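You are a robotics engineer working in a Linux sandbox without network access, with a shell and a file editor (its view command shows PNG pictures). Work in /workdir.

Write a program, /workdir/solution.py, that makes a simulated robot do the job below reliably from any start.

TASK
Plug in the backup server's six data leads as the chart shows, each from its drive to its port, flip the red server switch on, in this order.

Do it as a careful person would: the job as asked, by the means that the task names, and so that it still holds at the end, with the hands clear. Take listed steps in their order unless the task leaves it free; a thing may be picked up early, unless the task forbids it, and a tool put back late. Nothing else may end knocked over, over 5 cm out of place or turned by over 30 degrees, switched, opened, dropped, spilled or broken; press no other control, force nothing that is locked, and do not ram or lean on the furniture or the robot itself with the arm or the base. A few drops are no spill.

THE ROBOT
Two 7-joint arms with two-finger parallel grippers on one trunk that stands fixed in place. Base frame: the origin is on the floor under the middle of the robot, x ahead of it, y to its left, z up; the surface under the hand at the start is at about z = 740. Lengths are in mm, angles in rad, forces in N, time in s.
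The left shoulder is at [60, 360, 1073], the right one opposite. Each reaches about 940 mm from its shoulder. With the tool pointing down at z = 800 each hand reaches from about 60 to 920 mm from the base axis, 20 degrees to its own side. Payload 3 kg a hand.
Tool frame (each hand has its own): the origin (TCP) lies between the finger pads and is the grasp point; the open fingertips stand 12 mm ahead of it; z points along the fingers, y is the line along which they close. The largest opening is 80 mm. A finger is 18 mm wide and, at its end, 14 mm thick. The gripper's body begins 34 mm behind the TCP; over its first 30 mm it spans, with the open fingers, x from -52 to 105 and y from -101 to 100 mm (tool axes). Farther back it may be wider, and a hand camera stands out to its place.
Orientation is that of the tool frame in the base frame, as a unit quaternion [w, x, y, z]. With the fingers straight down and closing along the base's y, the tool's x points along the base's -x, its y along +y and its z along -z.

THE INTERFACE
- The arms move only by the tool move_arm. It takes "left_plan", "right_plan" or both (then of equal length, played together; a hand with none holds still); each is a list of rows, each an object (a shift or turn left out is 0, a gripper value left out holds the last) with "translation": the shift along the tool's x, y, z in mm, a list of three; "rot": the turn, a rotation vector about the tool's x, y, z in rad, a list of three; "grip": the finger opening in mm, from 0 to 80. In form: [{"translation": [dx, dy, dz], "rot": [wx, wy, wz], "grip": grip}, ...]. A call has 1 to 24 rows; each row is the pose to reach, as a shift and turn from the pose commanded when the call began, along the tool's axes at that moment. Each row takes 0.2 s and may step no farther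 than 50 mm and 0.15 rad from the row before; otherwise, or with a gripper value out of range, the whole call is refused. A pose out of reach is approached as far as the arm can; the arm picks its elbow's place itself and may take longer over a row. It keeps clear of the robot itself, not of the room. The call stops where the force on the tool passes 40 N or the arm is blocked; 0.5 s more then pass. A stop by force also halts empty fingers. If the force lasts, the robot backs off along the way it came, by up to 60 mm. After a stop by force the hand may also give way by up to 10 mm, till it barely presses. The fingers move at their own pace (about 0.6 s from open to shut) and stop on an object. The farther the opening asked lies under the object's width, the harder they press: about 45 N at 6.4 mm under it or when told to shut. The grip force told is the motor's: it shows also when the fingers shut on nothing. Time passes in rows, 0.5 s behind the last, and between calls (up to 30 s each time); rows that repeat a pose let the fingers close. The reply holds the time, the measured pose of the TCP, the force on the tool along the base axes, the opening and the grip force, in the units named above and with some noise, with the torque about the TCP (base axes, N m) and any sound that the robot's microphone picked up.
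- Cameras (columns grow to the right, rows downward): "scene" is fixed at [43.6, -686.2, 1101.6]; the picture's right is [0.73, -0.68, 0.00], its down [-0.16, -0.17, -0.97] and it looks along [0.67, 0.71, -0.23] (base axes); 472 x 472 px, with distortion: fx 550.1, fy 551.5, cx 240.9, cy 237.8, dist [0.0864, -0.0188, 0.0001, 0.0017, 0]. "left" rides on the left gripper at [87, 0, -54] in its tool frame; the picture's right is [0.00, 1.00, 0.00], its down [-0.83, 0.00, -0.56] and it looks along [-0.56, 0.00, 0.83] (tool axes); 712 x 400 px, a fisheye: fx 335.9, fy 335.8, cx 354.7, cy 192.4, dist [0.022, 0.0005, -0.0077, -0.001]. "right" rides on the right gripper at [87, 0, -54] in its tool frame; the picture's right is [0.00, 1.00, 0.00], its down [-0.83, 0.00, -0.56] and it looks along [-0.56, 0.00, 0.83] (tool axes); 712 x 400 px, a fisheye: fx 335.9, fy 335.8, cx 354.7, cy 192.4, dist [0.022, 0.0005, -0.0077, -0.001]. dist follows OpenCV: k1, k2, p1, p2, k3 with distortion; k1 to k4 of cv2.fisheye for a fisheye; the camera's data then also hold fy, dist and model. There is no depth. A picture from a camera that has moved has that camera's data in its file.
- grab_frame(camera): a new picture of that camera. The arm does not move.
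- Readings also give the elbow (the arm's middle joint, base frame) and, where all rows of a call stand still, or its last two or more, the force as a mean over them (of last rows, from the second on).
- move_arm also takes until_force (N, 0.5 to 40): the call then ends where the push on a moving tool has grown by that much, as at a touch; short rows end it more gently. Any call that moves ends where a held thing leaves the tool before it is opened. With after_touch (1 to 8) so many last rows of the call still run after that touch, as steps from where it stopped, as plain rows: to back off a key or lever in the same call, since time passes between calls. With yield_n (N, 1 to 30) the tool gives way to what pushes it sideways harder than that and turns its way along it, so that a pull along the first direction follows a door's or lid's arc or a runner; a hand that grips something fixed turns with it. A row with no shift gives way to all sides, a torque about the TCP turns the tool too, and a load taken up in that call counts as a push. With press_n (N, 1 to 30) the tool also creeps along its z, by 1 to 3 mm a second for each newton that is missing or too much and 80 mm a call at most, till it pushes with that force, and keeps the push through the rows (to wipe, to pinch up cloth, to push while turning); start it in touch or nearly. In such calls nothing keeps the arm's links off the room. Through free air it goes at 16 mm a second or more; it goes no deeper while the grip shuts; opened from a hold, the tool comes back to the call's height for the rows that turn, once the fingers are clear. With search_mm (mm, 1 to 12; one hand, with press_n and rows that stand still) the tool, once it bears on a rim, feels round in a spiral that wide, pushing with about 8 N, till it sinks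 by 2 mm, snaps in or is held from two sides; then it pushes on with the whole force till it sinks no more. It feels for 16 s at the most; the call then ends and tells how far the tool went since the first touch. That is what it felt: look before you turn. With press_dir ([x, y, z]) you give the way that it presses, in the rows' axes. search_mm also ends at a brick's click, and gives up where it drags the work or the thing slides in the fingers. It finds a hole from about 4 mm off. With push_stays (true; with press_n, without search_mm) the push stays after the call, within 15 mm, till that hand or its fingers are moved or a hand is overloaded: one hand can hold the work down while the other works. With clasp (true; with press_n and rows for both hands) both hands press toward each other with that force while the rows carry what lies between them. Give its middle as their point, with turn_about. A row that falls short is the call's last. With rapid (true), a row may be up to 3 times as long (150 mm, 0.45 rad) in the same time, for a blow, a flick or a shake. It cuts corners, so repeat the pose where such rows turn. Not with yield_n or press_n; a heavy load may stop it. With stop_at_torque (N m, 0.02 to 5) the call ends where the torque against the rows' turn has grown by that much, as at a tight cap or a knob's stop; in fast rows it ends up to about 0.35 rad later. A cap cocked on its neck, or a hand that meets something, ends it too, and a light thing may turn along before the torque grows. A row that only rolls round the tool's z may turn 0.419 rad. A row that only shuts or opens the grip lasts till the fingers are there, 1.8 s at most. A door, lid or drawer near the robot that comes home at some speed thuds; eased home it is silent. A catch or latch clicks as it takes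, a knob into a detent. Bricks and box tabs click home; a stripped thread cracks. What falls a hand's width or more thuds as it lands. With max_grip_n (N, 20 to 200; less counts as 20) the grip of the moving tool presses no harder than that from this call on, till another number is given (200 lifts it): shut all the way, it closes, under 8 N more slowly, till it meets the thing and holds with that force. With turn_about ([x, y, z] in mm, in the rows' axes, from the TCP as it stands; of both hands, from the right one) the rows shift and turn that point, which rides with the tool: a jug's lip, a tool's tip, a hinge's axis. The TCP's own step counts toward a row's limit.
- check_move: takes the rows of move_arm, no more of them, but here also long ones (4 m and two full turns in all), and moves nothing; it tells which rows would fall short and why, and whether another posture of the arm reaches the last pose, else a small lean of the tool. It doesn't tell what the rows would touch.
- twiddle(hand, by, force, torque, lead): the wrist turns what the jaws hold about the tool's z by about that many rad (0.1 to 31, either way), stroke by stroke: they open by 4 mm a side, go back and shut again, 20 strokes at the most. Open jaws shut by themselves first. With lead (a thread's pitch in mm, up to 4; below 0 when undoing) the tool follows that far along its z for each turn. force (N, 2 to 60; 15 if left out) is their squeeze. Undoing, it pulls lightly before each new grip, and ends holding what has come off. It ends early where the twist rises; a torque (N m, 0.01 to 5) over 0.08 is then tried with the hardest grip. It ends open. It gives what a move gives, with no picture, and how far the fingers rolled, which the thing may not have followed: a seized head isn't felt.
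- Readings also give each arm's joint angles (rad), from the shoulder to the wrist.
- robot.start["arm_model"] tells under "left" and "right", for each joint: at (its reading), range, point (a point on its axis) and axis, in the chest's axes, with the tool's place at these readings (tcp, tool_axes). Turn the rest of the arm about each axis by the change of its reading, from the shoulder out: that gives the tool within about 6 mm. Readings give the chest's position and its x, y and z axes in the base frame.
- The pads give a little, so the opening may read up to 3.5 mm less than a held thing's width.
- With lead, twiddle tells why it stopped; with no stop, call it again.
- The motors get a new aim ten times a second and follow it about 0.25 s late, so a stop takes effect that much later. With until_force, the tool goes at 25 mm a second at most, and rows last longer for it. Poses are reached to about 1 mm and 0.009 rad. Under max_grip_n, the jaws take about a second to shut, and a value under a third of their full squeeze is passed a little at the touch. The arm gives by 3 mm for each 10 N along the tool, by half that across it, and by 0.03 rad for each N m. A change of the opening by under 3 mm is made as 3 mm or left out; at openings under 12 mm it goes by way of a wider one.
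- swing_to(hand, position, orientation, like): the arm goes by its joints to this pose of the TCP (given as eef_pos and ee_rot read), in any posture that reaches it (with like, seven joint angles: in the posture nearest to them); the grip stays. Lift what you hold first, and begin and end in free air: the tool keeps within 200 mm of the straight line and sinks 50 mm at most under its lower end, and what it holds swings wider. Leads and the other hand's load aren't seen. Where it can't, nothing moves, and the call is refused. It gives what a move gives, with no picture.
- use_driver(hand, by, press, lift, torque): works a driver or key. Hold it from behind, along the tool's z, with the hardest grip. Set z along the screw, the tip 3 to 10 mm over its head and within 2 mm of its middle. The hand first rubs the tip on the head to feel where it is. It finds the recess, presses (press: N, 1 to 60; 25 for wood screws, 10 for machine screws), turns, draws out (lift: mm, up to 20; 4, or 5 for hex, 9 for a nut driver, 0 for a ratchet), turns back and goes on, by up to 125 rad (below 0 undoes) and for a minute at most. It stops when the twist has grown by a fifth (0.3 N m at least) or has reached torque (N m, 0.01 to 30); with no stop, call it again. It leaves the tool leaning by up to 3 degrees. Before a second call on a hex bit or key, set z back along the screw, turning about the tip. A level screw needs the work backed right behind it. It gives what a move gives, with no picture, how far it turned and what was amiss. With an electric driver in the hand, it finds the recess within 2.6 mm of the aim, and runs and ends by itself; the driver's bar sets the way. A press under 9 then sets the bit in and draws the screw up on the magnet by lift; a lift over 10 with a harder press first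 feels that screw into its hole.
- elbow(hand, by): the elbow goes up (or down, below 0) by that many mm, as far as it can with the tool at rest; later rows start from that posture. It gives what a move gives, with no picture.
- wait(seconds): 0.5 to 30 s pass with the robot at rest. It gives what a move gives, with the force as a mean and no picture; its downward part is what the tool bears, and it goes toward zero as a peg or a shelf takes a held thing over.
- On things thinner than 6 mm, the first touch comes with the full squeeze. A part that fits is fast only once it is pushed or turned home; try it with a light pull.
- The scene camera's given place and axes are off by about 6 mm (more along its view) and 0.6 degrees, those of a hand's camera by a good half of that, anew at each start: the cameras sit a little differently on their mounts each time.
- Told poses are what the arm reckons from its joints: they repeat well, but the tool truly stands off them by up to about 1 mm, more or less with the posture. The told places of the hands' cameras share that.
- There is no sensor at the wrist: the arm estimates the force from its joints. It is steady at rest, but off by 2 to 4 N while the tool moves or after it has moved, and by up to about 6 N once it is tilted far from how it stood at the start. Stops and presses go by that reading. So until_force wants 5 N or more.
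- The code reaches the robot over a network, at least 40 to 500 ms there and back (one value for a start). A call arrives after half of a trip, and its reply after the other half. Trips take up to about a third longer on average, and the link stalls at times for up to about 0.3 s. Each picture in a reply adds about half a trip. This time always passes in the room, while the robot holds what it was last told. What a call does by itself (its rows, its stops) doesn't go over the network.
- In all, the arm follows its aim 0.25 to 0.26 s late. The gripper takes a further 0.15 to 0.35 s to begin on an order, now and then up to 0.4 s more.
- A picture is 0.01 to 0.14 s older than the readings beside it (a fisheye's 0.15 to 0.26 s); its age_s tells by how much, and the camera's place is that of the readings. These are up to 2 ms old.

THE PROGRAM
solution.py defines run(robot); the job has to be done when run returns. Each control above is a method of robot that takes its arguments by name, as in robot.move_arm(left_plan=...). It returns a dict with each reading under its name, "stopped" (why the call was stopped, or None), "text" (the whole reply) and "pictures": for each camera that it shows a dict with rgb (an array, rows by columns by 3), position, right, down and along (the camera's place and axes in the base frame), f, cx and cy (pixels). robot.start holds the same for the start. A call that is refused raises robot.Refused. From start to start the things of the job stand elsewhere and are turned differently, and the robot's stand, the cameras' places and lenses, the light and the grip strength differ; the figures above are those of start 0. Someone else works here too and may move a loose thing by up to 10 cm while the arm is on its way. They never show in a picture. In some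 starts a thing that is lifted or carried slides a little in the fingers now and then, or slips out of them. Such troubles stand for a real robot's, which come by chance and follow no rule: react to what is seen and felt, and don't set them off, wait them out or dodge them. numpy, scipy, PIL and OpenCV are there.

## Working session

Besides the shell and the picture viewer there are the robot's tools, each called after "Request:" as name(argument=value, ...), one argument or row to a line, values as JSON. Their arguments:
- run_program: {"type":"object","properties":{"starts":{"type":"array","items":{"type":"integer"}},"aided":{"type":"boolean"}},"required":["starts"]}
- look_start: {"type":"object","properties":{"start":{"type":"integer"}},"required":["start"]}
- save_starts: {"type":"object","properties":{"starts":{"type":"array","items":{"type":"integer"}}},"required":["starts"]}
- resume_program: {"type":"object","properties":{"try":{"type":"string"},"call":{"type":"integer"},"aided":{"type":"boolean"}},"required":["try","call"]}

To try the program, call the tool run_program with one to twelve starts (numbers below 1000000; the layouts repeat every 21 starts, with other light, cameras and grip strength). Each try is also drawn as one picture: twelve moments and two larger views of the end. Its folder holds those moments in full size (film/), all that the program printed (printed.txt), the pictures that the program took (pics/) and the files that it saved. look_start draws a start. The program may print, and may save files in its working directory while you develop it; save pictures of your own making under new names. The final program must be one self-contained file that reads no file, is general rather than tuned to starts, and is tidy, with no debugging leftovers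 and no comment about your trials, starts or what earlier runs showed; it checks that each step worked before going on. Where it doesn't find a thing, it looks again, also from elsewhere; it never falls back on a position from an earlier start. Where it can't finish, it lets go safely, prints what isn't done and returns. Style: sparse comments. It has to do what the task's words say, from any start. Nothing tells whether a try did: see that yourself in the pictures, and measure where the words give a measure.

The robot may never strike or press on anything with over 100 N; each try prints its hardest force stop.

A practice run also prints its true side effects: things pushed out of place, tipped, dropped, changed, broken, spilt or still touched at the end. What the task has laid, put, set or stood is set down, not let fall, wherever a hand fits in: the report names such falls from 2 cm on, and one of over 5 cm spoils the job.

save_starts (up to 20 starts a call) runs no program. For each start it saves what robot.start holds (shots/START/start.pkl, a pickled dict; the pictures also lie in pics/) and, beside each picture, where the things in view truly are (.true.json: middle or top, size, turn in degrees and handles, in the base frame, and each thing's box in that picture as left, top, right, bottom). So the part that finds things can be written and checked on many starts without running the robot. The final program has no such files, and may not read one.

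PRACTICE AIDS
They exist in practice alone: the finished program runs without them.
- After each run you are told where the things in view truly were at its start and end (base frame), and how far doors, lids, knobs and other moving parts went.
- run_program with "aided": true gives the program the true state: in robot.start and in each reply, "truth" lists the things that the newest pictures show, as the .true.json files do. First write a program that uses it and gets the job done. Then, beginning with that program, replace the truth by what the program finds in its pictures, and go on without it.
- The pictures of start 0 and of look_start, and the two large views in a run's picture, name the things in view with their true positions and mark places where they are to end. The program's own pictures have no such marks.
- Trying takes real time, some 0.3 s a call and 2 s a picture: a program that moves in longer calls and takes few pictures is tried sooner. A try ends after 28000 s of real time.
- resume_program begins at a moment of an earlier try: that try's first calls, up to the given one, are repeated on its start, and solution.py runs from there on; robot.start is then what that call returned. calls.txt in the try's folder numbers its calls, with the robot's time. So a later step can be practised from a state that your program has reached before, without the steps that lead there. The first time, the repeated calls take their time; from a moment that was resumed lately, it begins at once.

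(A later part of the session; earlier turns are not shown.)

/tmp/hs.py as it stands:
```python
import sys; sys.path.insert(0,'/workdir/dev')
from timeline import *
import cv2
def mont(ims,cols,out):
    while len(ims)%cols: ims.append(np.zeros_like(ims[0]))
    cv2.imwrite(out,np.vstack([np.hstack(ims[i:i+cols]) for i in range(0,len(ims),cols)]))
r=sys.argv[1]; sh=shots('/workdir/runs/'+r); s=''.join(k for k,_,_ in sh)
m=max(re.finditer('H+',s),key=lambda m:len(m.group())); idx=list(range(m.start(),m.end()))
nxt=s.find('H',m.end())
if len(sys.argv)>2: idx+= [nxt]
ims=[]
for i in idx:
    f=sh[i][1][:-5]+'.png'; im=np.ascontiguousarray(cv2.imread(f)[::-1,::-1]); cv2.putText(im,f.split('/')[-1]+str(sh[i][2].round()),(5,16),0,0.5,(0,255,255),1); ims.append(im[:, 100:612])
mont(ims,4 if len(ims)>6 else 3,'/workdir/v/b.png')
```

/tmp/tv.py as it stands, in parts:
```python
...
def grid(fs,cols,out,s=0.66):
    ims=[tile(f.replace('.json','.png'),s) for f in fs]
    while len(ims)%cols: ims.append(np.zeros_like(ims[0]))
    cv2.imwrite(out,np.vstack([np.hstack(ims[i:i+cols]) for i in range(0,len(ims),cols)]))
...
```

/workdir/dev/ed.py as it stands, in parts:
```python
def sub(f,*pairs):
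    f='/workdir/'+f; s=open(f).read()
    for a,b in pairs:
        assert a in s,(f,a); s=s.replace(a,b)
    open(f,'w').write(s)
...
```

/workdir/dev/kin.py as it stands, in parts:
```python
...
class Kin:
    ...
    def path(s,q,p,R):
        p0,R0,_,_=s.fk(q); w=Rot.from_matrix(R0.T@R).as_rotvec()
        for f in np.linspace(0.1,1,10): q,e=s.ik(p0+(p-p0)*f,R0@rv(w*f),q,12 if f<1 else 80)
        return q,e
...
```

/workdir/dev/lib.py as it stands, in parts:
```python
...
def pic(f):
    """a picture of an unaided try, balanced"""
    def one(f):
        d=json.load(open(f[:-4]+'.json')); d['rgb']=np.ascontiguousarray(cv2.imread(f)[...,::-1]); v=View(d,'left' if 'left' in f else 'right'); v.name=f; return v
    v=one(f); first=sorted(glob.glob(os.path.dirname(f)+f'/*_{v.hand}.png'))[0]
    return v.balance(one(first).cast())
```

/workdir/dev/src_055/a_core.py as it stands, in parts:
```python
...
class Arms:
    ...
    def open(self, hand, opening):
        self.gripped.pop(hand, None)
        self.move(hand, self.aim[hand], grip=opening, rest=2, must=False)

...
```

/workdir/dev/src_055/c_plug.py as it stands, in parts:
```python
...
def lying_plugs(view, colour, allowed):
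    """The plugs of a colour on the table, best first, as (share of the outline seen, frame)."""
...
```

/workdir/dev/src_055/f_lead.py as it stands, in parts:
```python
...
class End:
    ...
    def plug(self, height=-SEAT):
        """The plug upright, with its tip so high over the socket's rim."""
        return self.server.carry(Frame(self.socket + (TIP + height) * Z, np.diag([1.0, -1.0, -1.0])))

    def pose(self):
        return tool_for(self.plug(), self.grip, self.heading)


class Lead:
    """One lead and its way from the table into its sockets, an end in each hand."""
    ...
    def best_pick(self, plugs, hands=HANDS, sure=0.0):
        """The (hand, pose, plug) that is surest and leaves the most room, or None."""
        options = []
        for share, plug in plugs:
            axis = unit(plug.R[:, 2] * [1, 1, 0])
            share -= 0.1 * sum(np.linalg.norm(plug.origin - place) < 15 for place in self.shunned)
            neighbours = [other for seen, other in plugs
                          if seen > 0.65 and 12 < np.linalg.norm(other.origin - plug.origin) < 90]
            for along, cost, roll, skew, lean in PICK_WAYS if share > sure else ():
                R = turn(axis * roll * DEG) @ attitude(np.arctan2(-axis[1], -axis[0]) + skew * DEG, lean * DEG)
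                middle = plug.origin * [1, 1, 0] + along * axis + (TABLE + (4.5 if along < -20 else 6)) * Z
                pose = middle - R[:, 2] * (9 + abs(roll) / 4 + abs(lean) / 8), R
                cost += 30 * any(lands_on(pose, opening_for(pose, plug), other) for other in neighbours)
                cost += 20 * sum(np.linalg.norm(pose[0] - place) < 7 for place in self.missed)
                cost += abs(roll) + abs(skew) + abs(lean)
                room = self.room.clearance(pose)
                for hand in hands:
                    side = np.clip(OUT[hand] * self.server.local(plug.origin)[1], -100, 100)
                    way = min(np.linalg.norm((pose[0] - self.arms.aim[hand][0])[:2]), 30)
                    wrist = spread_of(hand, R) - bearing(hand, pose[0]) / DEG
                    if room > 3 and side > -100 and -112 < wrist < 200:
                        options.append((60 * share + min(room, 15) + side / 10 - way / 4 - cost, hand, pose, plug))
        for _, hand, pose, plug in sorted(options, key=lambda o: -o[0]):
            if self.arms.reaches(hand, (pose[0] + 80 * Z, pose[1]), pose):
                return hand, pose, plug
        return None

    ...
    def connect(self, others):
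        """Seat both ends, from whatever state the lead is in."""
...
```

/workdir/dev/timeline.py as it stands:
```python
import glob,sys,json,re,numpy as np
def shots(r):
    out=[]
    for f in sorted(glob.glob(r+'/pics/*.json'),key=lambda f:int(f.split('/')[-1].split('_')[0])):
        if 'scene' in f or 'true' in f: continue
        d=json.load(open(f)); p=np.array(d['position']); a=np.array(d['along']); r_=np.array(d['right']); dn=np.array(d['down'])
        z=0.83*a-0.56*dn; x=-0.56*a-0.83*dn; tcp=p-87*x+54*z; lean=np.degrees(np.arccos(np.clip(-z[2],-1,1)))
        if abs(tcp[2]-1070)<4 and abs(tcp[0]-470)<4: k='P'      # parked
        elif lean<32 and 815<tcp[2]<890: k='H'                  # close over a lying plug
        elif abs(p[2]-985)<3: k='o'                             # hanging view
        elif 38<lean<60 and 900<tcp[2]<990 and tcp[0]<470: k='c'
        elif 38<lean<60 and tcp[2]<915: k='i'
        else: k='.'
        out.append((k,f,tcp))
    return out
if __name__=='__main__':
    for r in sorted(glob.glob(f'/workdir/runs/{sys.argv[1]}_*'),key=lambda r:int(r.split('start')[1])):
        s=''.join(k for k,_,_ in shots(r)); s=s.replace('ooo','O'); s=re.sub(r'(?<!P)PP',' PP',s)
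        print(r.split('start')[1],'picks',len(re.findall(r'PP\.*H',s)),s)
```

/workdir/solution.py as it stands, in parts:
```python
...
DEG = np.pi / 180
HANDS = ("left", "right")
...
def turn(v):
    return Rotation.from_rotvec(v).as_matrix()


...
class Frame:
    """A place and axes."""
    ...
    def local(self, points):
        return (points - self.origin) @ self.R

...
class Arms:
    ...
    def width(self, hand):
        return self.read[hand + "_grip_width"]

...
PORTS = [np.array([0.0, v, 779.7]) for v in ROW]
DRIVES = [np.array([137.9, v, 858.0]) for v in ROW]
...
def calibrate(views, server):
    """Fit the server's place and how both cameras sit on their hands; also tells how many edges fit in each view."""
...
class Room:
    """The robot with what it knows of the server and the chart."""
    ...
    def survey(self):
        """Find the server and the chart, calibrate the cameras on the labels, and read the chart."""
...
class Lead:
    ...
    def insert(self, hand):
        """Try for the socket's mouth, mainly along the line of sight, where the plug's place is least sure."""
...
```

```bash
cd /workdir; python3 - <<'EOF'
import cv2,numpy as np
a=cv2.imread('runs/056_start231/pics/323_left.png')[::-1,::-1]; b=cv2.imread('runs/056_start231/pics/331_left.png')[::-1,::-1]; c=cv2.imread('runs/055_start231/pics/320_left.png')[::-1,::-1]
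cv2.imwrite('v/a.png',np.vstack([np.hstack([c,a]),np.hstack([b,np.pad(cv2.imread('runs/056_start231/pics/324_scene.png')[:400],((0,0),(0,240),(0,0)))])]))
EOF
cat > /tmp/e1.py <<'EOF'
exec(open('/workdir/dev/lib.py').read())
for n in (317,320,326,329,333,339,342,345,348):
    v=pic(f'runs/055_start231/pics/{n}_left.png')
    pl=lying_plugs(v,'green',lambda p:(p[...,1]>260)&(p[...,0]>300)&(p[...,0]<900)&(p[...,1]<600))
    print(n,[(round(float(s),2),p.origin.round(1).tolist(),round(np.degrees(np.arctan2(p.R[1,2],p.R[0,2])))) for s,p in pl if s>0.45])
EOF
python3 /tmp/e1.py
```

```text
317 [(0.61, [591.2, 438.7, 745.9], 76), (0.55, [564.9, 444.6, 746.0], 84), (0.47, [565.4, 381.9, 745.8], 85)]
320 [(0.6, [562.9, 445.1, 746.0], 83), (0.6, [589.7, 437.7, 745.9], 76)]
326 [(0.59, [589.5, 437.2, 745.9], 76), (0.55, [562.1, 446.7, 746.0], 83)]
329 [(0.66, [590.6, 437.5, 746.0], 75), (0.64, [563.5, 446.7, 746.0], 84)]
333 [(0.62, [589.8, 438.3, 746.0], 77), (0.58, [562.6, 447.4, 746.0], 83)]
339 [(0.6, [589.4, 437.2, 746.0], 76), (0.53, [562.3, 449.2, 746.1], 83)]
342 [(0.63, [590.6, 437.4, 746.0], 75), (0.63, [563.4, 448.7, 745.9], 84)]
345 [(0.63, [562.7, 450.0, 746.0], 83), (0.55, [589.6, 438.4, 745.9], 76)]
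348 [(0.64, [563.7, 448.7, 746.0], 84), (0.63, [590.6, 437.3, 746.0], 75)]
```

View /workdir/v/a.png

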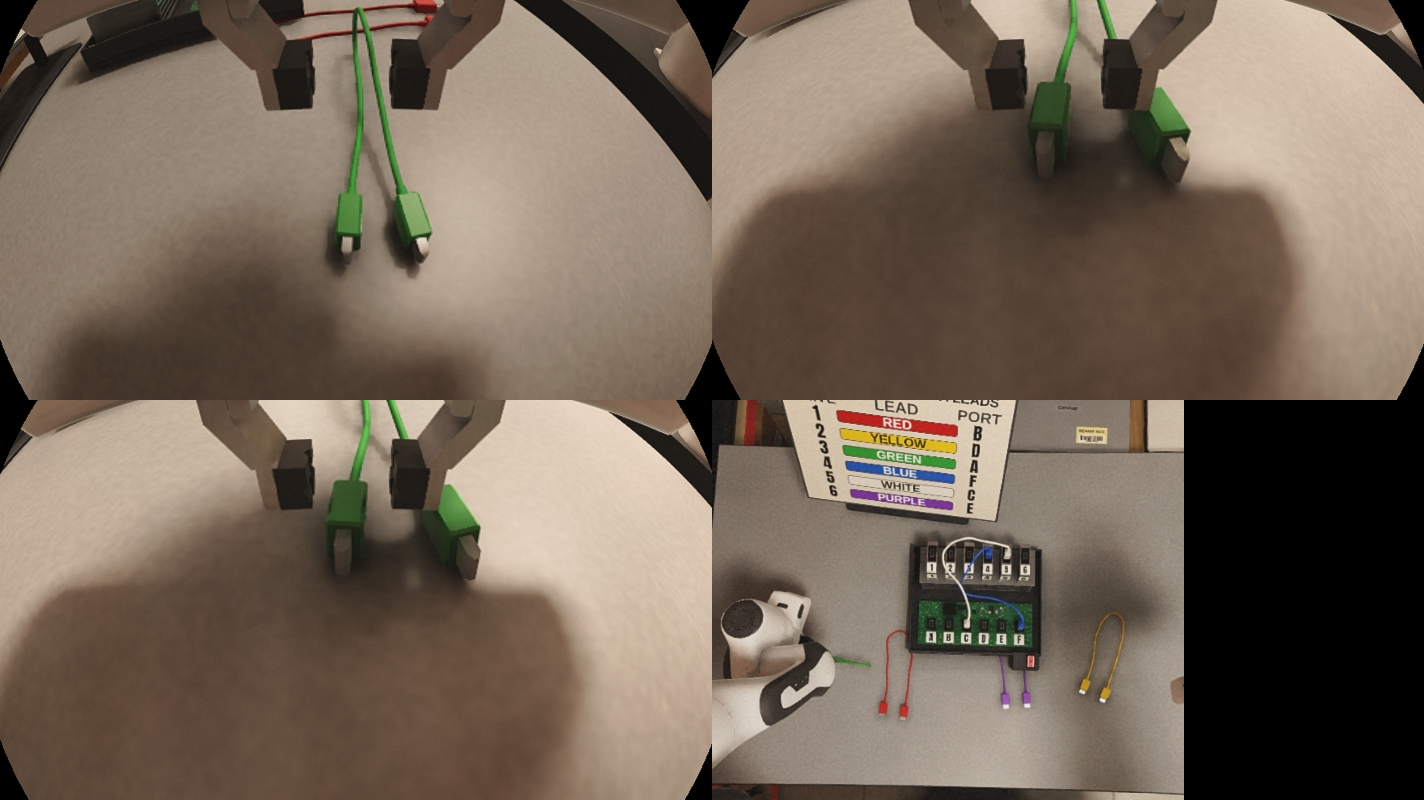

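```bash
cd /workdir; python3 /tmp/hs.py 055_start227; cat > /tmp/e2.py <<'EOF'
exec(open('/workdir/dev/lib.py').read())
for n in (599,602,608,611,618):
    v=pic(f'runs/055_start227/pics/{n}_left.png')
    pl=lying_plugs(v,'red',lambda p:(p[...,1]>100)&(p[...,0]>300)&(p[...,0]<700)&(p[...,1]<600))
    print(n,[(round(float(s),2),p.origin.round(1).tolist(),round(np.degrees(np.arctan2(p.R[1,2],p.R[0,2])))) for s,p in pl if s>0.45])
EOF
python3 /tmp/e2.py; grep -n "" runs/055_start227/calls.txt | sed -n 495,560p | cut -d: -f2 | awk '{printf "%s %s %s | ", $1,$2,$4} NR%6==0{print ""}'
```

```text
599 [(0.57, [552.4, 171.2, 746.1], 145)]
602 [(0.63, [555.5, 167.4, 746.0], 145), (0.56, [555.0, 145.5, 746.1], 173)]
608 [(0.65, [549.3, 162.8, 746.5], 164), (0.64, [564.0, 183.2, 746.4], 136)]
611 [(0.64, [548.9, 162.9, 746.6], 164), (0.54, [564.3, 182.2, 746.2], 137)]
618 [(0.8, [545.3, 160.1, 746.7], 163), (0.65, [564.1, 183.0, 746.6], 135)]
495 857.0 move_arm | 496 858.1 elbow | 497 860.6 move_arm | 498 862.0 elbow | 499 862.3 grab_frame | 500 864.3 move_arm | 
501 866.8 move_arm | 502 868.2 move_arm | 503 875.5 move_arm | 504 876.7 move_arm | 505 878.9 move_arm | 506 891.6 move_arm | 
507 893.9 elbow | 508 898.7 swing_to | 509 899.0 check_move | 510 900.0 swing_to | 511 901.0 swing_to | 512 901.4 grab_frame | 
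513 902.6 grab_frame | 514 905.2 swing_to | 515 906.2 move_arm | 516 906.5 grab_frame | 517 908.9 swing_to | 518 910.4 swing_to | 
519 911.4 move_arm | 520 911.7 grab_frame | 521 914.1 swing_to | 522 916.4 swing_to | 523 917.4 move_arm | 524 917.7 grab_frame | 
525 920.9 swing_to | 526 923.3 swing_to | 527 924.3 move_arm | 528 924.6 grab_frame | 529 928.1 swing_to | 530 930.3 swing_to | 
531 931.4 move_arm | 532 931.7 grab_frame | 533 934.8 swing_to | 534 937.2 swing_to | 535 938.2 move_arm | 536 938.5 grab_frame | 
537 941.6 swing_to | 538 943.5 check_move | 539 945.9 swing_to | 540 947.9 move_arm | 541 950.1 move_arm | 542 950.4 grab_frame | 
543 951.8 check_move | 544 953.8 move_arm | 545 954.1 grab_frame | 546 955.7 check_move | 547 957.3 move_arm | 548 959.5 move_arm | 
549 960.9 move_arm | 550 962.5 move_arm | 551 962.9 grab_frame | 552 964.4 check_move | 553 966.0 move_arm | 554 966.3 grab_frame | 
555 967.9 check_move | 556 969.5 move_arm | 557 972.2 move_arm | 558 974.0 move_arm | 559 975.7 move_arm | 560 976.0 grab_frame | 
```

View /workdir/v/b.png

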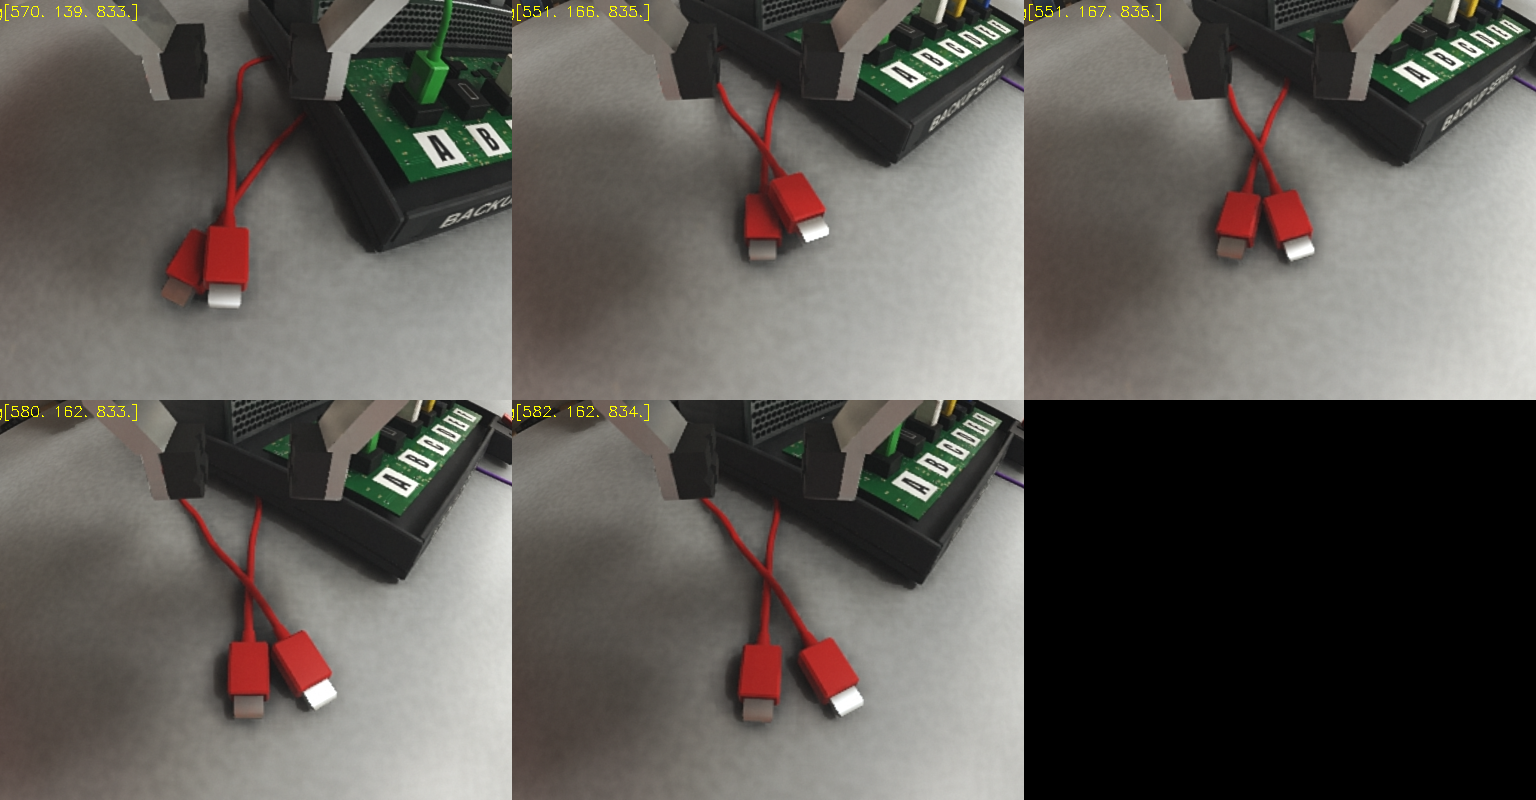

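```bash
cd /workdir; python3 - <<'EOF'
exec(open('dev/ed.py').read())
sub('src/f_lead.py',("if seen > 0.65 and 12 < np.linalg.norm(other.origin - plug.origin) < 90]","if seen > min(share - 0.15, 0.65) and 12 < np.linalg.norm(other.origin - plug.origin) < 90]"))
EOF
cat > dev/respick.py <<'EOF'
_take=Lead.take
def take(self,hand,pose,plug):
    r=_take(self,hand,pose,plug); print('take',hand,pose[0].round(),'in plug',plug.local(pose[0]).round(),'->',r,self.arms.width(hand),flush=True); return r
Lead.take=take
def run(robot):
    robot.start['pictures']={h:robot.grab_frame(camera=h)['pictures'][h] for h in HANDS}
    room=Room(robot); rows=room.survey()
    leads={r[0]:Lead(room,*r) for r in rows}
    L=leads[COLOUR]
    for c in SEATED: leads[c].drive.seated=leads[c].port.seated=True
    L.connect(list(leads.values())); print(L.done,L.trouble)
EOF
cat src/*.py > solution.py; echo "COLOUR='green'; SEATED=['blue','white']" >> solution.py; cat dev/respick.py >> solution.py
```

```text
(no output)
```

Request:
resume_program(
  try="055_start231",
  call=268,
)

```text
start 231: the program ran to its end; ended at 681 s after 123 calls; force stops 0; side effects: none; picture: runs/057_start231/film.png
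truly, at the start (base frame, mm): red data lead middle [552.0, 209.0, 743.0]; red plug middle [449.0, 239.0, 746.0], turned -98.0 degrees; red plug middle [442.0, 192.0, 746.0], turned -98.0 degrees; yellow data lead middle [603.0, -272.0, 743.0]; yellow plug middle [510.0, -216.0, 746.0], turned -112.0 degrees; yellow plug middle [493.0, -261.0, 746.0], turned -112.0 degrees; green data lead middle [682.0, 455.0, 744.0]; green plug middle [603.0, 533.0, 746.0], turned -125.0 degrees; green plug middle [587.0, 499.0, 746.0], turned -128.0 degrees; blue data lead middle [778.0, -306.0, 743.0]; blue plug middle [669.0, -317.0, 746.0], turned -71.0 degrees; blue plug middle [684.0, -363.0, 746.0], turned -71.0 degrees; white data lead middle [703.0, 378.0, 744.0]; white plug middle [597.0, 381.0, 746.0], turned -78.0 degrees; white plug middle [597.0, 341.0, 746.0], turned -84.0 degrees; purple data lead middle [582.0, -53.0, 743.0]
truly, at the end (base frame, mm): red data lead middle [552.0, 209.0, 743.0]; red plug middle [449.0, 239.0, 746.0], turned -98.0 degrees; red plug middle [442.0, 192.0, 746.0], turned -98.0 degrees; yellow data lead middle [603.0, -272.0, 743.0]; yellow plug middle [510.0, -216.0, 746.0], turned -112.0 degrees; yellow plug middle [493.0, -261.0, 746.0], turned -112.0 degrees; green data lead middle [727.0, 126.0, 875.0]; green plug middle [640.0, 134.0, 792.0], turned 0.0 degrees; green plug middle [777.0, 52.0, 870.0], turned 179.0 degrees; blue data lead middle [709.0, 13.0, 848.0]; blue plug middle [637.0, -66.0, 792.0], turned -180.0 degrees; blue plug middle [776.0, 12.0, 870.0], turned 0.0 degrees; white data lead middle [740.0, 59.0, 865.0]; white plug middle [639.0, 54.0, 792.0], turned -179.0 degrees; white plug middle [776.0, -28.0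, 870.0], turned 0.0 degrees; purple data lead middle [582.0, -53.0, 743.0]
truly, parts that move: red server switch turns from 0 (shut) to 26 (open) degrees: -0 at the start, -0 to -0 on the way, -0 at the end
take left [556. 458. 755.] in plug [-0.  9. 12.] -> True 11.3
True it does not show in its sockets
```

```bash
cd /workdir; cat src/*.py > solution.py; echo "COLOUR='red'; SEATED=['blue','white','green','yellow']" >> solution.py; cat dev/respick.py >> solution.py
```

```text
(no output)
```

Request:
resume_program(
  try="055_start227",
  call=511,
)

```text
start 227: the program ran to its end; ended at 1810 s after 531 calls; force stops 0; side effects: none; picture: runs/058_start227/film.png
truly, at the start (base frame, mm): red data lead middle [651.0, 130.0, 744.0]; red plug middle [574.0, 208.0, 746.0], turned -124.0 degrees; red plug middle [548.0, 168.0, 746.0], turned -123.0 degrees; yellow data lead middle [708.0, -391.0, 743.0]; yellow plug middle [609.0, -345.0, 746.0], turned -102.0 degrees; yellow plug middle [599.0, -392.0, 746.0], turned -102.0 degrees; green data lead middle [707.0, 401.0, 743.0]; green plug middle [606.0, 442.0, 746.0], turned -99.0 degrees; green plug middle [598.0, 395.0, 746.0], turned -99.0 degrees; blue data lead middle [719.0, -524.0, 743.0]; blue plug middle [622.0, -474.0, 746.0], turned -105.0 degrees; blue plug middle [610.0, -520.0, 746.0], turned -105.0 degrees; white data lead middle [589.0, 208.0, 743.0]; white plug middle [502.0, 274.0, 746.0], turned -115.0 degrees; white plug middle [482.0, 230.0, 746.0], turned -115.0 degrees; purple data lead middle [531.0, -152.0, 743.0]
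truly, at the end (base frame, mm): red data lead middle [551.0, -57.0, 774.0]; red plug middle [455.0, 51.0, 752.0], turned -108.0 degrees; red plug middle [489.0, -190.0, 751.0], turned -77.0 degrees; yellow data lead middle [718.0, -72.0, 878.0]; yellow plug middle [753.0, 17.0, 870.0], turned -175.0 degrees; yellow plug middle [624.0, -77.0, 792.0], turned 7.0 degrees; green data lead middle [673.0, -33.0, 879.0]; green plug middle [757.0, -23.0, 870.0], turned -175.0 degrees; green plug middle [611.0, 42.0, 792.0], turned 4.0 degrees; blue data lead middle [679.0, -58.0, 875.0]; blue plug middle [633.0, -157.0, 792.0], turned 8.0 degrees; blue plug middle [761.0, -63.0, 870.0], turned 8.0 degrees; white data lead middle [722.0, -23.0, 874.0]; white plug middle [620.0, -37.0, 792.0], turned -172.0 degrees; white plug middle [766.0, -102.0, 870.0], turned 7.0 degrees; purple data lead middle [468.0, -66.0, 743.0]
take left [552. 168. 755.] in plug [0. 9. 0.] -> False 25.1
take left [578. 157. 754.] in plug [  0.   7. -28.] -> False 26.2
take left [575. 146. 754.] in plug [ -0.   7. -38.] -> True 2.7
take left [456.  61. 755.] in plug [-0.  8. -0.] -> True 16.0
False the red plug did not go in
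```

```bash
cd /workdir; cp dev/solution_055.py solution.py
```

```text
(no output)
```

```bash
cd /workdir; cmp solution.py dev/solution_055.py && echo "solution.py = verified 055"; diff -r src dev/src_055; python3 dev/timeline.py 058; python3 - <<'EOF'
import sys; sys.path.insert(0,'/workdir/dev')
from timeline import *
sh=shots('runs/058_start227')
print([(k,f.split('/')[-1][:-5],t.round().astype(int).tolist()) for k,f,t in sh if k in 'i'])
sh=shots('runs/055_start227')
print([(k,f.split('/')[-1][:-5],t.round().astype(int).tolist()) for k,f,t in sh if k in 'i'])
EOF
cat /tmp/tv.py
```

```text
solution.py = verified 055
diff -r src/f_lead.py dev/src_055/f_lead.py
90c90
<                           if seen > min(share - 0.15, 0.65) and 12 < np.linalg.norm(other.origin - plug.origin) < 90]
---
>                           if seen > 0.65 and 12 < np.linalg.norm(other.origin - plug.origin) < 90]
227 picks 2  PPPPPP.............................. PP......HHHHHHOOcccccOO.....i.OO.....i.OO.....i. PPHOO...OO.....i.OO.....i.OO.O.....i.
[('i', '786_left', [748, 62, 907]), ('i', '833_left', [750, 62, 908]), ('i', '880_left', [747, 61, 907]), ('i', '988_left', [746, 61, 908]), ('i', '1035_left', [749, 63, 908]), ('i', '1094_left', [750, 62, 908])]
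[('i', '138_right', [763, -66, 906]), ('i', '154_left', [625, -159, 830]), ('i', '313_right', [767, -104, 905]), ('i', '332_left', [616, -39, 830]), ('i', '430_left', [756, -18, 908]), ('i', '442_right', [607, 41, 828]), ('i', '541_left', [752, 22, 908]), ('i', '554_right', [622, -78, 827]), ('i', '701_left', [747, 60, 908]), ('i', '719_right', [611, 0, 826]), ('i', '806_right', [767, -143, 905]), ('i', '824_left', [622, -118, 830])]
import sys,re,cv2,numpy as np
sys.path.insert(0,'/workdir/dev'); from timeline import shots
def tile(f,s=0.66):
    im=cv2.resize(np.ascontiguousarray(cv2.imread(f)[::-1,::-1]),None,fx=s,fy=s,interpolation=cv2.INTER_AREA); cv2.putText(im,f.split('start')[1].replace('/pics/',' ')[:-4],(4,16),0,0.5,(0,255,255),1); return im
def grid(fs,cols,out,s=0.66):
    ims=[tile(f.replace('.json','.png'),s) for f in fs]
    while len(ims)%cols: ims.append(np.zeros_like(ims[0]))
    cv2.imwrite(out,np.vstack([np.hstack(ims[i:i+cols]) for i in range(0,len(ims),cols)]))
if __name__=='__main__':
    a=shots('/workdir/runs/054_start210'); s=''.join(k for k,_,_ in a); i=s.index('PPHHHH')
    b=shots('/workdir/runs/054_start225'); t=''.join(k for k,_,_ in b); j=t.index('i.i...ooo')
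    fs=[a[k][1] for k in (i,i+2,i+3,i+4,i+5,i+6,i+12,i+14)]+[b[k][1] for k in range(j-1,j+7)]
    grid(fs,4,'/workdir/v/a.png')
    for k in list(range(i,i+15)): print(a[k][0],a[k][1][-14:],a[k][2].round())
    for k in list(range(j-2,j+8)): print(b[k][0],b[k][1][-14:],b[k][2].round())
    import glob
    fs=[]
    for r in sorted(glob.glob('/workdir/runs/054_*')):
        c=shots(r); u=''.join(k for k,_,_ in c); fs.append(c[u.rindex('PP')+1][1])
    grid(fs,4,'/workdir/v/b.png')
```

View /workdir/runs/058_start227/film.png

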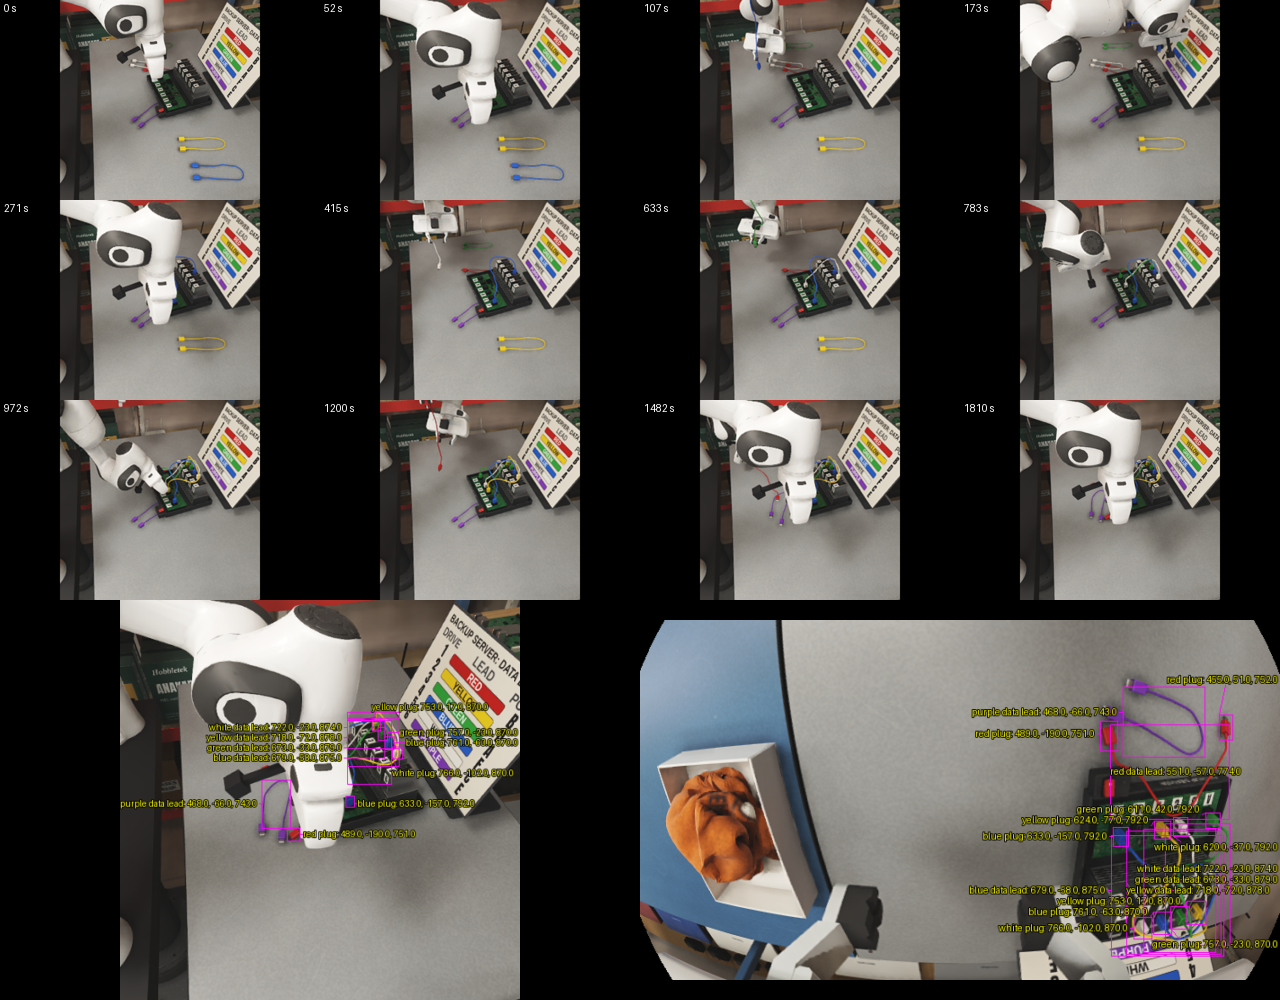

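```bash
cd /workdir; sed -n 445,515p solution.py; cat > /tmp/cal58.py <<'EOF'
exec(open('/workdir/dev/lib.py').read())
sys.path.insert(0,'/workdir/dev'); from timeline import shots
truth={'yellow drive':(1,DRIVES,[753,17]),'green drive':(2,DRIVES,[757,-23]),'blue drive':(3,DRIVES,[761,-63]),'white drive':(4,DRIVES,[765.5,-102]),'green port':(0,PORTS,[611,42]),'blue port':(5,PORTS,[632.5,-157])}
for run in ('055_start227','058_start227'):
    sh=shots('runs/'+run); s=''.join(k for k,_,_ in sh); i=s.index('PP.')+2
    n=(s.index('PP',i)-i)//10
    rough=None
    for rnd in range(n):
        fs=[f[:-5]+'.png' for _,f,_ in sh[i+10*rnd:i+10*rnd+10]]
        views=[pic(f) for f in fs[:4]+fs[5:9]]
        yaw=5.9*DEG; server=Frame(np.array([621.5,-57.5,0]),turn(Z*yaw))
        counts,server,errors=calibrate(views,server)
        print(run,rnd,counts,server.origin.round(1),round(server.yaw/DEG,2),'drive1',server(DRIVES[0]).round(1),{h:np.r_[e[:3],e[3:]/DEG].round(1).tolist() for h,e in errors.items()})
        print('    ',{k:(server(S[j])[:2]-t).round(1).tolist() for k,(j,S,t) in truth.items()})
EOF
python3 /tmp/cal58.py; python3 - <<'EOF'
import sys; sys.path.insert(0,'/tmp')
from tv import *
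grid([f'/workdir/runs/058_start227/pics/{n}_left.png' for n in (786,833,880,988,1035)]+['/workdir/runs/055_start227/pics/701_left.png'],3,'/workdir/v/a.png',0.9)
EOF
awk '{printf "%s %s %s | ", $1,$2,$4} NR%6==0{print ""}' runs/058_start227/calls.txt | sed -n 116,130p
```

```text
def align_server(views, server, span=15):
    """Shift and turn the server's frame till its labels lie on those in the pictures."""
    points, inward = LABEL_EDGES[:2, ::2]
    grid = np.arange(-span, span + 1, 2.5)
    shifts = np.array([[a, b, 0] for a in grid for b in grid])
    images = [whiteness(view) for view in views]
    best = -np.inf, server
    for spin in np.arange(-4.5, 5, 1.5) * DEG:
        frame = server.nudged(0, Z * spin)
        score = sum(sign * sample(image, view.project(frame(points + sign * 2.5 * inward) + shifts[:, None])).sum(1)
                    for view, image in zip(views, images) for sign in (1, -1))
        if score.max() > best[0]:
            best = score.max(), frame.nudged(shifts[score.argmax()], 0 * Z)
    return best[1]


def best_pan(view, image, server):
    """The turn of the camera that lays the labels best on those in the picture."""
    points, inward = LABEL_EDGES[:2, ::2]
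    shifts = lattice(*[np.arange(-30, 31, 2)] * 2)
    score = sum(sign * sample(image, view.project(server(points + sign * 2.5 * inward)) + shifts[:, None])
                for sign in (1, -1))
    du, dv = shifts[score.sum(1).argmax()] / view.f
    return np.r_[0, 0, 0, dv, -du, 0]


def calibrate(views, server):
    """Fit the server's place and how both cameras sit on their hands; also tells how many edges fit in each view."""
    images = [whiteness(view.correct(np.zeros(6))) for view in views]
    spread = np.r_[30, 30, 1, 1e-4, 1e-4, 0.1, [2.5, 2.5, 4.5, 0.006, 0.006, 0.006] * 2,
                   [0.5, 0.5, 0.5, 0.002, 0.002, 0.002] * len(views)]
    x = np.concatenate([np.zeros(18)] + [best_pan(view, image, server) for view, image in zip(views, images)])

    # The far views come first, as a camera's error shifts them least.
    for count, reaches in ((1, (12, 9, 7)), (3, (9, 7, 5)), (4, (9, 7, 5, 3.5, 3, 2.5, 2, 2))):
        for reach in reaches:
            frame = server.nudged(x[:3], x[3:6])
            slopes, misfits = [], []
            for i, (view, image) in enumerate(zip(views, images)):
                if SURVEY_RANKS[i % 4] < count:
                    mount, own = 6 + 6 * HANDS.index(view.hand) + np.arange(6), 18 + 6 * i + np.arange(6)
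                    misfit, by_frame, by_camera = server_terms(view.correct(x[mount] + x[own]), image, frame, reach)
                    J = np.zeros((len(misfit), len(x)))
                    J[:, :6], J[:, mount], J[:, own] = by_frame, by_camera, by_camera
                    slopes.append(J)
                    misfits.append(misfit)
            x = x + solve(np.vstack(slopes), np.concatenate(misfits), x, spread, reach / 4)
    counts = [(abs(misfit) < 1).sum() for misfit in misfits]
    return counts, server.nudged(x[:3], x[3:6]), {"left": x[6:12], "right": x[12:18]}


def solve(J, misfit, x, spread, tolerance):
    """The change of x that best removes the misfits, with outliers played down and x kept near zero."""
    J, change = J * spread, np.zeros(len(x))
    for scale in (3 * tolerance, 1.5 * tolerance, tolerance):
        weight = 1 / (1 + ((misfit + J @ change) / scale) ** 2)
        change = -np.linalg.solve(J.T @ (J * weight[:, None]) + np.eye(len(x)), J.T @ (weight * misfit) + x / spread)
    return change * spread


def refit_server(views, server, free=1.5):
    """The server as these pictures show it, and how many of its edges fit."""
    images, x = [whiteness(view) for view in views], np.zeros(6)
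    spread = np.array([free, free, 1.0, 1e-6, 1e-6, free / 300])
    for reach in (7, 5, 3, 2.5, 2):
        frame = server.nudged(x[:3], x[3:])
        terms = [server_terms(view, image, frame, reach)[:2] for view, image in zip(views, images)]
        misfit, J = map(np.concatenate, zip(*terms))
        x = x + solve(J, misfit, x, spread, reach / 4)
    return server.nudged(x[:3], x[3:]), int((abs(misfit) < 1).sum())

055_start227 0 [np.int64(184), np.int64(317), np.int64(274), np.int64(404), np.int64(229), np.int64(328), np.int64(263), np.int64(424)] [622.2 -57.5   0.5] 5.98 drive1 [749.   56.4 858.5] {'left': [-3.1, -1.9, 6.5, 0.2, 0.4, -0.4], 'right': [3.9, -2.6, -0.1, -0.2, 0.0, -0.0]}
     {'yellow drive': [0.2, -0.4], 'green drive': [0.3, -0.2], 'blue drive': [0.5, 0.0], 'white drive': [0.1, -0.8], 'green port': [0.8, 0.0], 'blue port': [0.2, 0.1]}
058_start227 0 [np.int64(103), np.int64(211), np.int64(194), np.int64(298), np.int64(154), np.int64(217), np.int64(200), np.int64(313)] [622.8 -56.2   0.4] 5.89 drive1 [749.7  57.4 858.4] {'left': [-1.8, -2.0, 7.6, 0.1, 0.5, -0.3], 'right': [4.7, -2.1, 0.5, -0.2, -0.0, 0.0]}
     {'yellow drive': [0.8, 0.7], 'green drive': [0.9, 0.9], 'blue drive': [1.1, 1.1], 'white drive': [0.7, 0.3], 'green port': [1.6, 1.3], 'blue port': [0.6, 1.3]}
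058_start227 1 [np.int64(106), np.int64(223), np.int64(197), np.int64(308), np.int64(157), np.int64(214), np.int64(199), np.int64(313)] [622.6 -56.1   0.6] 5.96 drive1 [749.4  57.7 858.6] {'left': [-1.7, -1.9, 7.2, 0.2, 0.5, -0.3], 'right': [5.0, -2.0, 0.4, -0.2, -0.0, -0.0]}
     {'yellow drive': [0.5, 0.9], 'green drive': [0.7, 1.1], 'blue drive': [0.8, 1.4], 'white drive': [0.5, 0.6], 'green port': [1.2, 1.4], 'blue port': [0.5, 1.5]}
058_start227 2 [np.int64(105), np.int64(216), np.int64(195), np.int64(299), np.int64(144), np.int64(217), np.int64(198), np.int64(314)] [622.6 -55.9   0.6] 5.92 drive1 [749.5  57.7 858.6] {'left': [-1.6, -1.9, 7.3, 0.2, 0.5, -0.3], 'right': [5.0, -1.9, 0.4, -0.2, -0.1, 0.0]}
     {'yellow drive': [0.6, 0.9], 'green drive': [0.8, 1.2], 'blue drive': [0.9, 1.4], 'white drive': [0.5, 0.6], 'green port': [1.3, 1.5], 'blue port': [0.5, 1.6]}
691 1196.1 swing_to | 692 1197.8 move_arm | 693 1198.2 grab_frame | 694 1199.9 swing_to | 695 1200.9 move_arm | 696 1201.2 grab_frame | 
697 1202.9 swing_to | 698 1203.9 move_arm | 699 1204.2 grab_frame | 700 1208.2 move_arm | 701 1211.7 move_arm | 702 1215.4 move_arm | 
703 1215.7 grab_frame | 704 1218.3 swing_to | 705 1219.3 move_arm | 706 1219.7 grab_frame | 707 1221.4 swing_to | 708 1222.4 move_arm | 
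709 1222.8 grab_frame | 710 1225.4 swing_to | 711 1226.4 move_arm | 712 1226.7 grab_frame | 713 1229.1 move_arm | 714 1229.4 grab_frame | 
715 1231.5 move_arm | 716 1231.8 grab_frame | 717 1234.0 move_arm | 718 1237.5 move_arm | 719 1237.8 check_move | 720 1241.4 move_arm | 
721 1241.7 grab_frame | 722 1242.2 grab_frame | 723 1245.7 move_arm | 724 1246.0 grab_frame | 725 1248.0 move_arm | 726 1248.3 grab_frame | 
727 1250.0 move_arm | 728 1251.2 move_arm | 729 1251.5 check_move | 730 1255.6 move_arm | 731 1258.6 move_arm | 732 1260.4 move_arm | 
733 1262.2 move_arm | 734 1265.0 swing_to | 735 1266.1 move_arm | 736 1268.1 swing_to | 737 1269.1 move_arm | 738 1269.4 grab_frame | 
739 1271.1 swing_to | 740 1272.1 move_arm | 741 1272.5 grab_frame | 742 1274.1 swing_to | 743 1275.2 move_arm | 744 1275.5 grab_frame | 
745 1280.2 move_arm | 746 1283.5 move_arm | 747 1287.2 move_arm | 748 1287.5 grab_frame | 749 1290.1 swing_to | 750 1291.2 move_arm | 
751 1291.5 grab_frame | 752 1293.2 swing_to | 753 1294.2 move_arm | 754 1294.6 grab_frame | 755 1297.1 swing_to | 756 1298.2 move_arm | 
757 1298.5 grab_frame | 758 1300.9 move_arm | 759 1301.2 grab_frame | 760 1303.7 move_arm | 761 1304.1 grab_frame | 762 1306.3 move_arm | 
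763 1309.7 move_arm | 764 1310.0 check_move | 765 1313.7 move_arm | 766 1314.0 grab_frame | 767 1314.5 grab_frame | 768 1318.0 move_arm | 
769 1318.4 grab_frame | 770 1320.4 move_arm | 771 1320.7 grab_frame | 772 1322.3 move_arm | 773 1323.5 move_arm | 774 1323.9 check_move | 
775 1328.0 move_arm | 776 1330.5 move_arm | 777 1332.3 move_arm | 778 1334.2 move_arm | 779 1337.0 swing_to | 780 1338.0 move_arm | 
```

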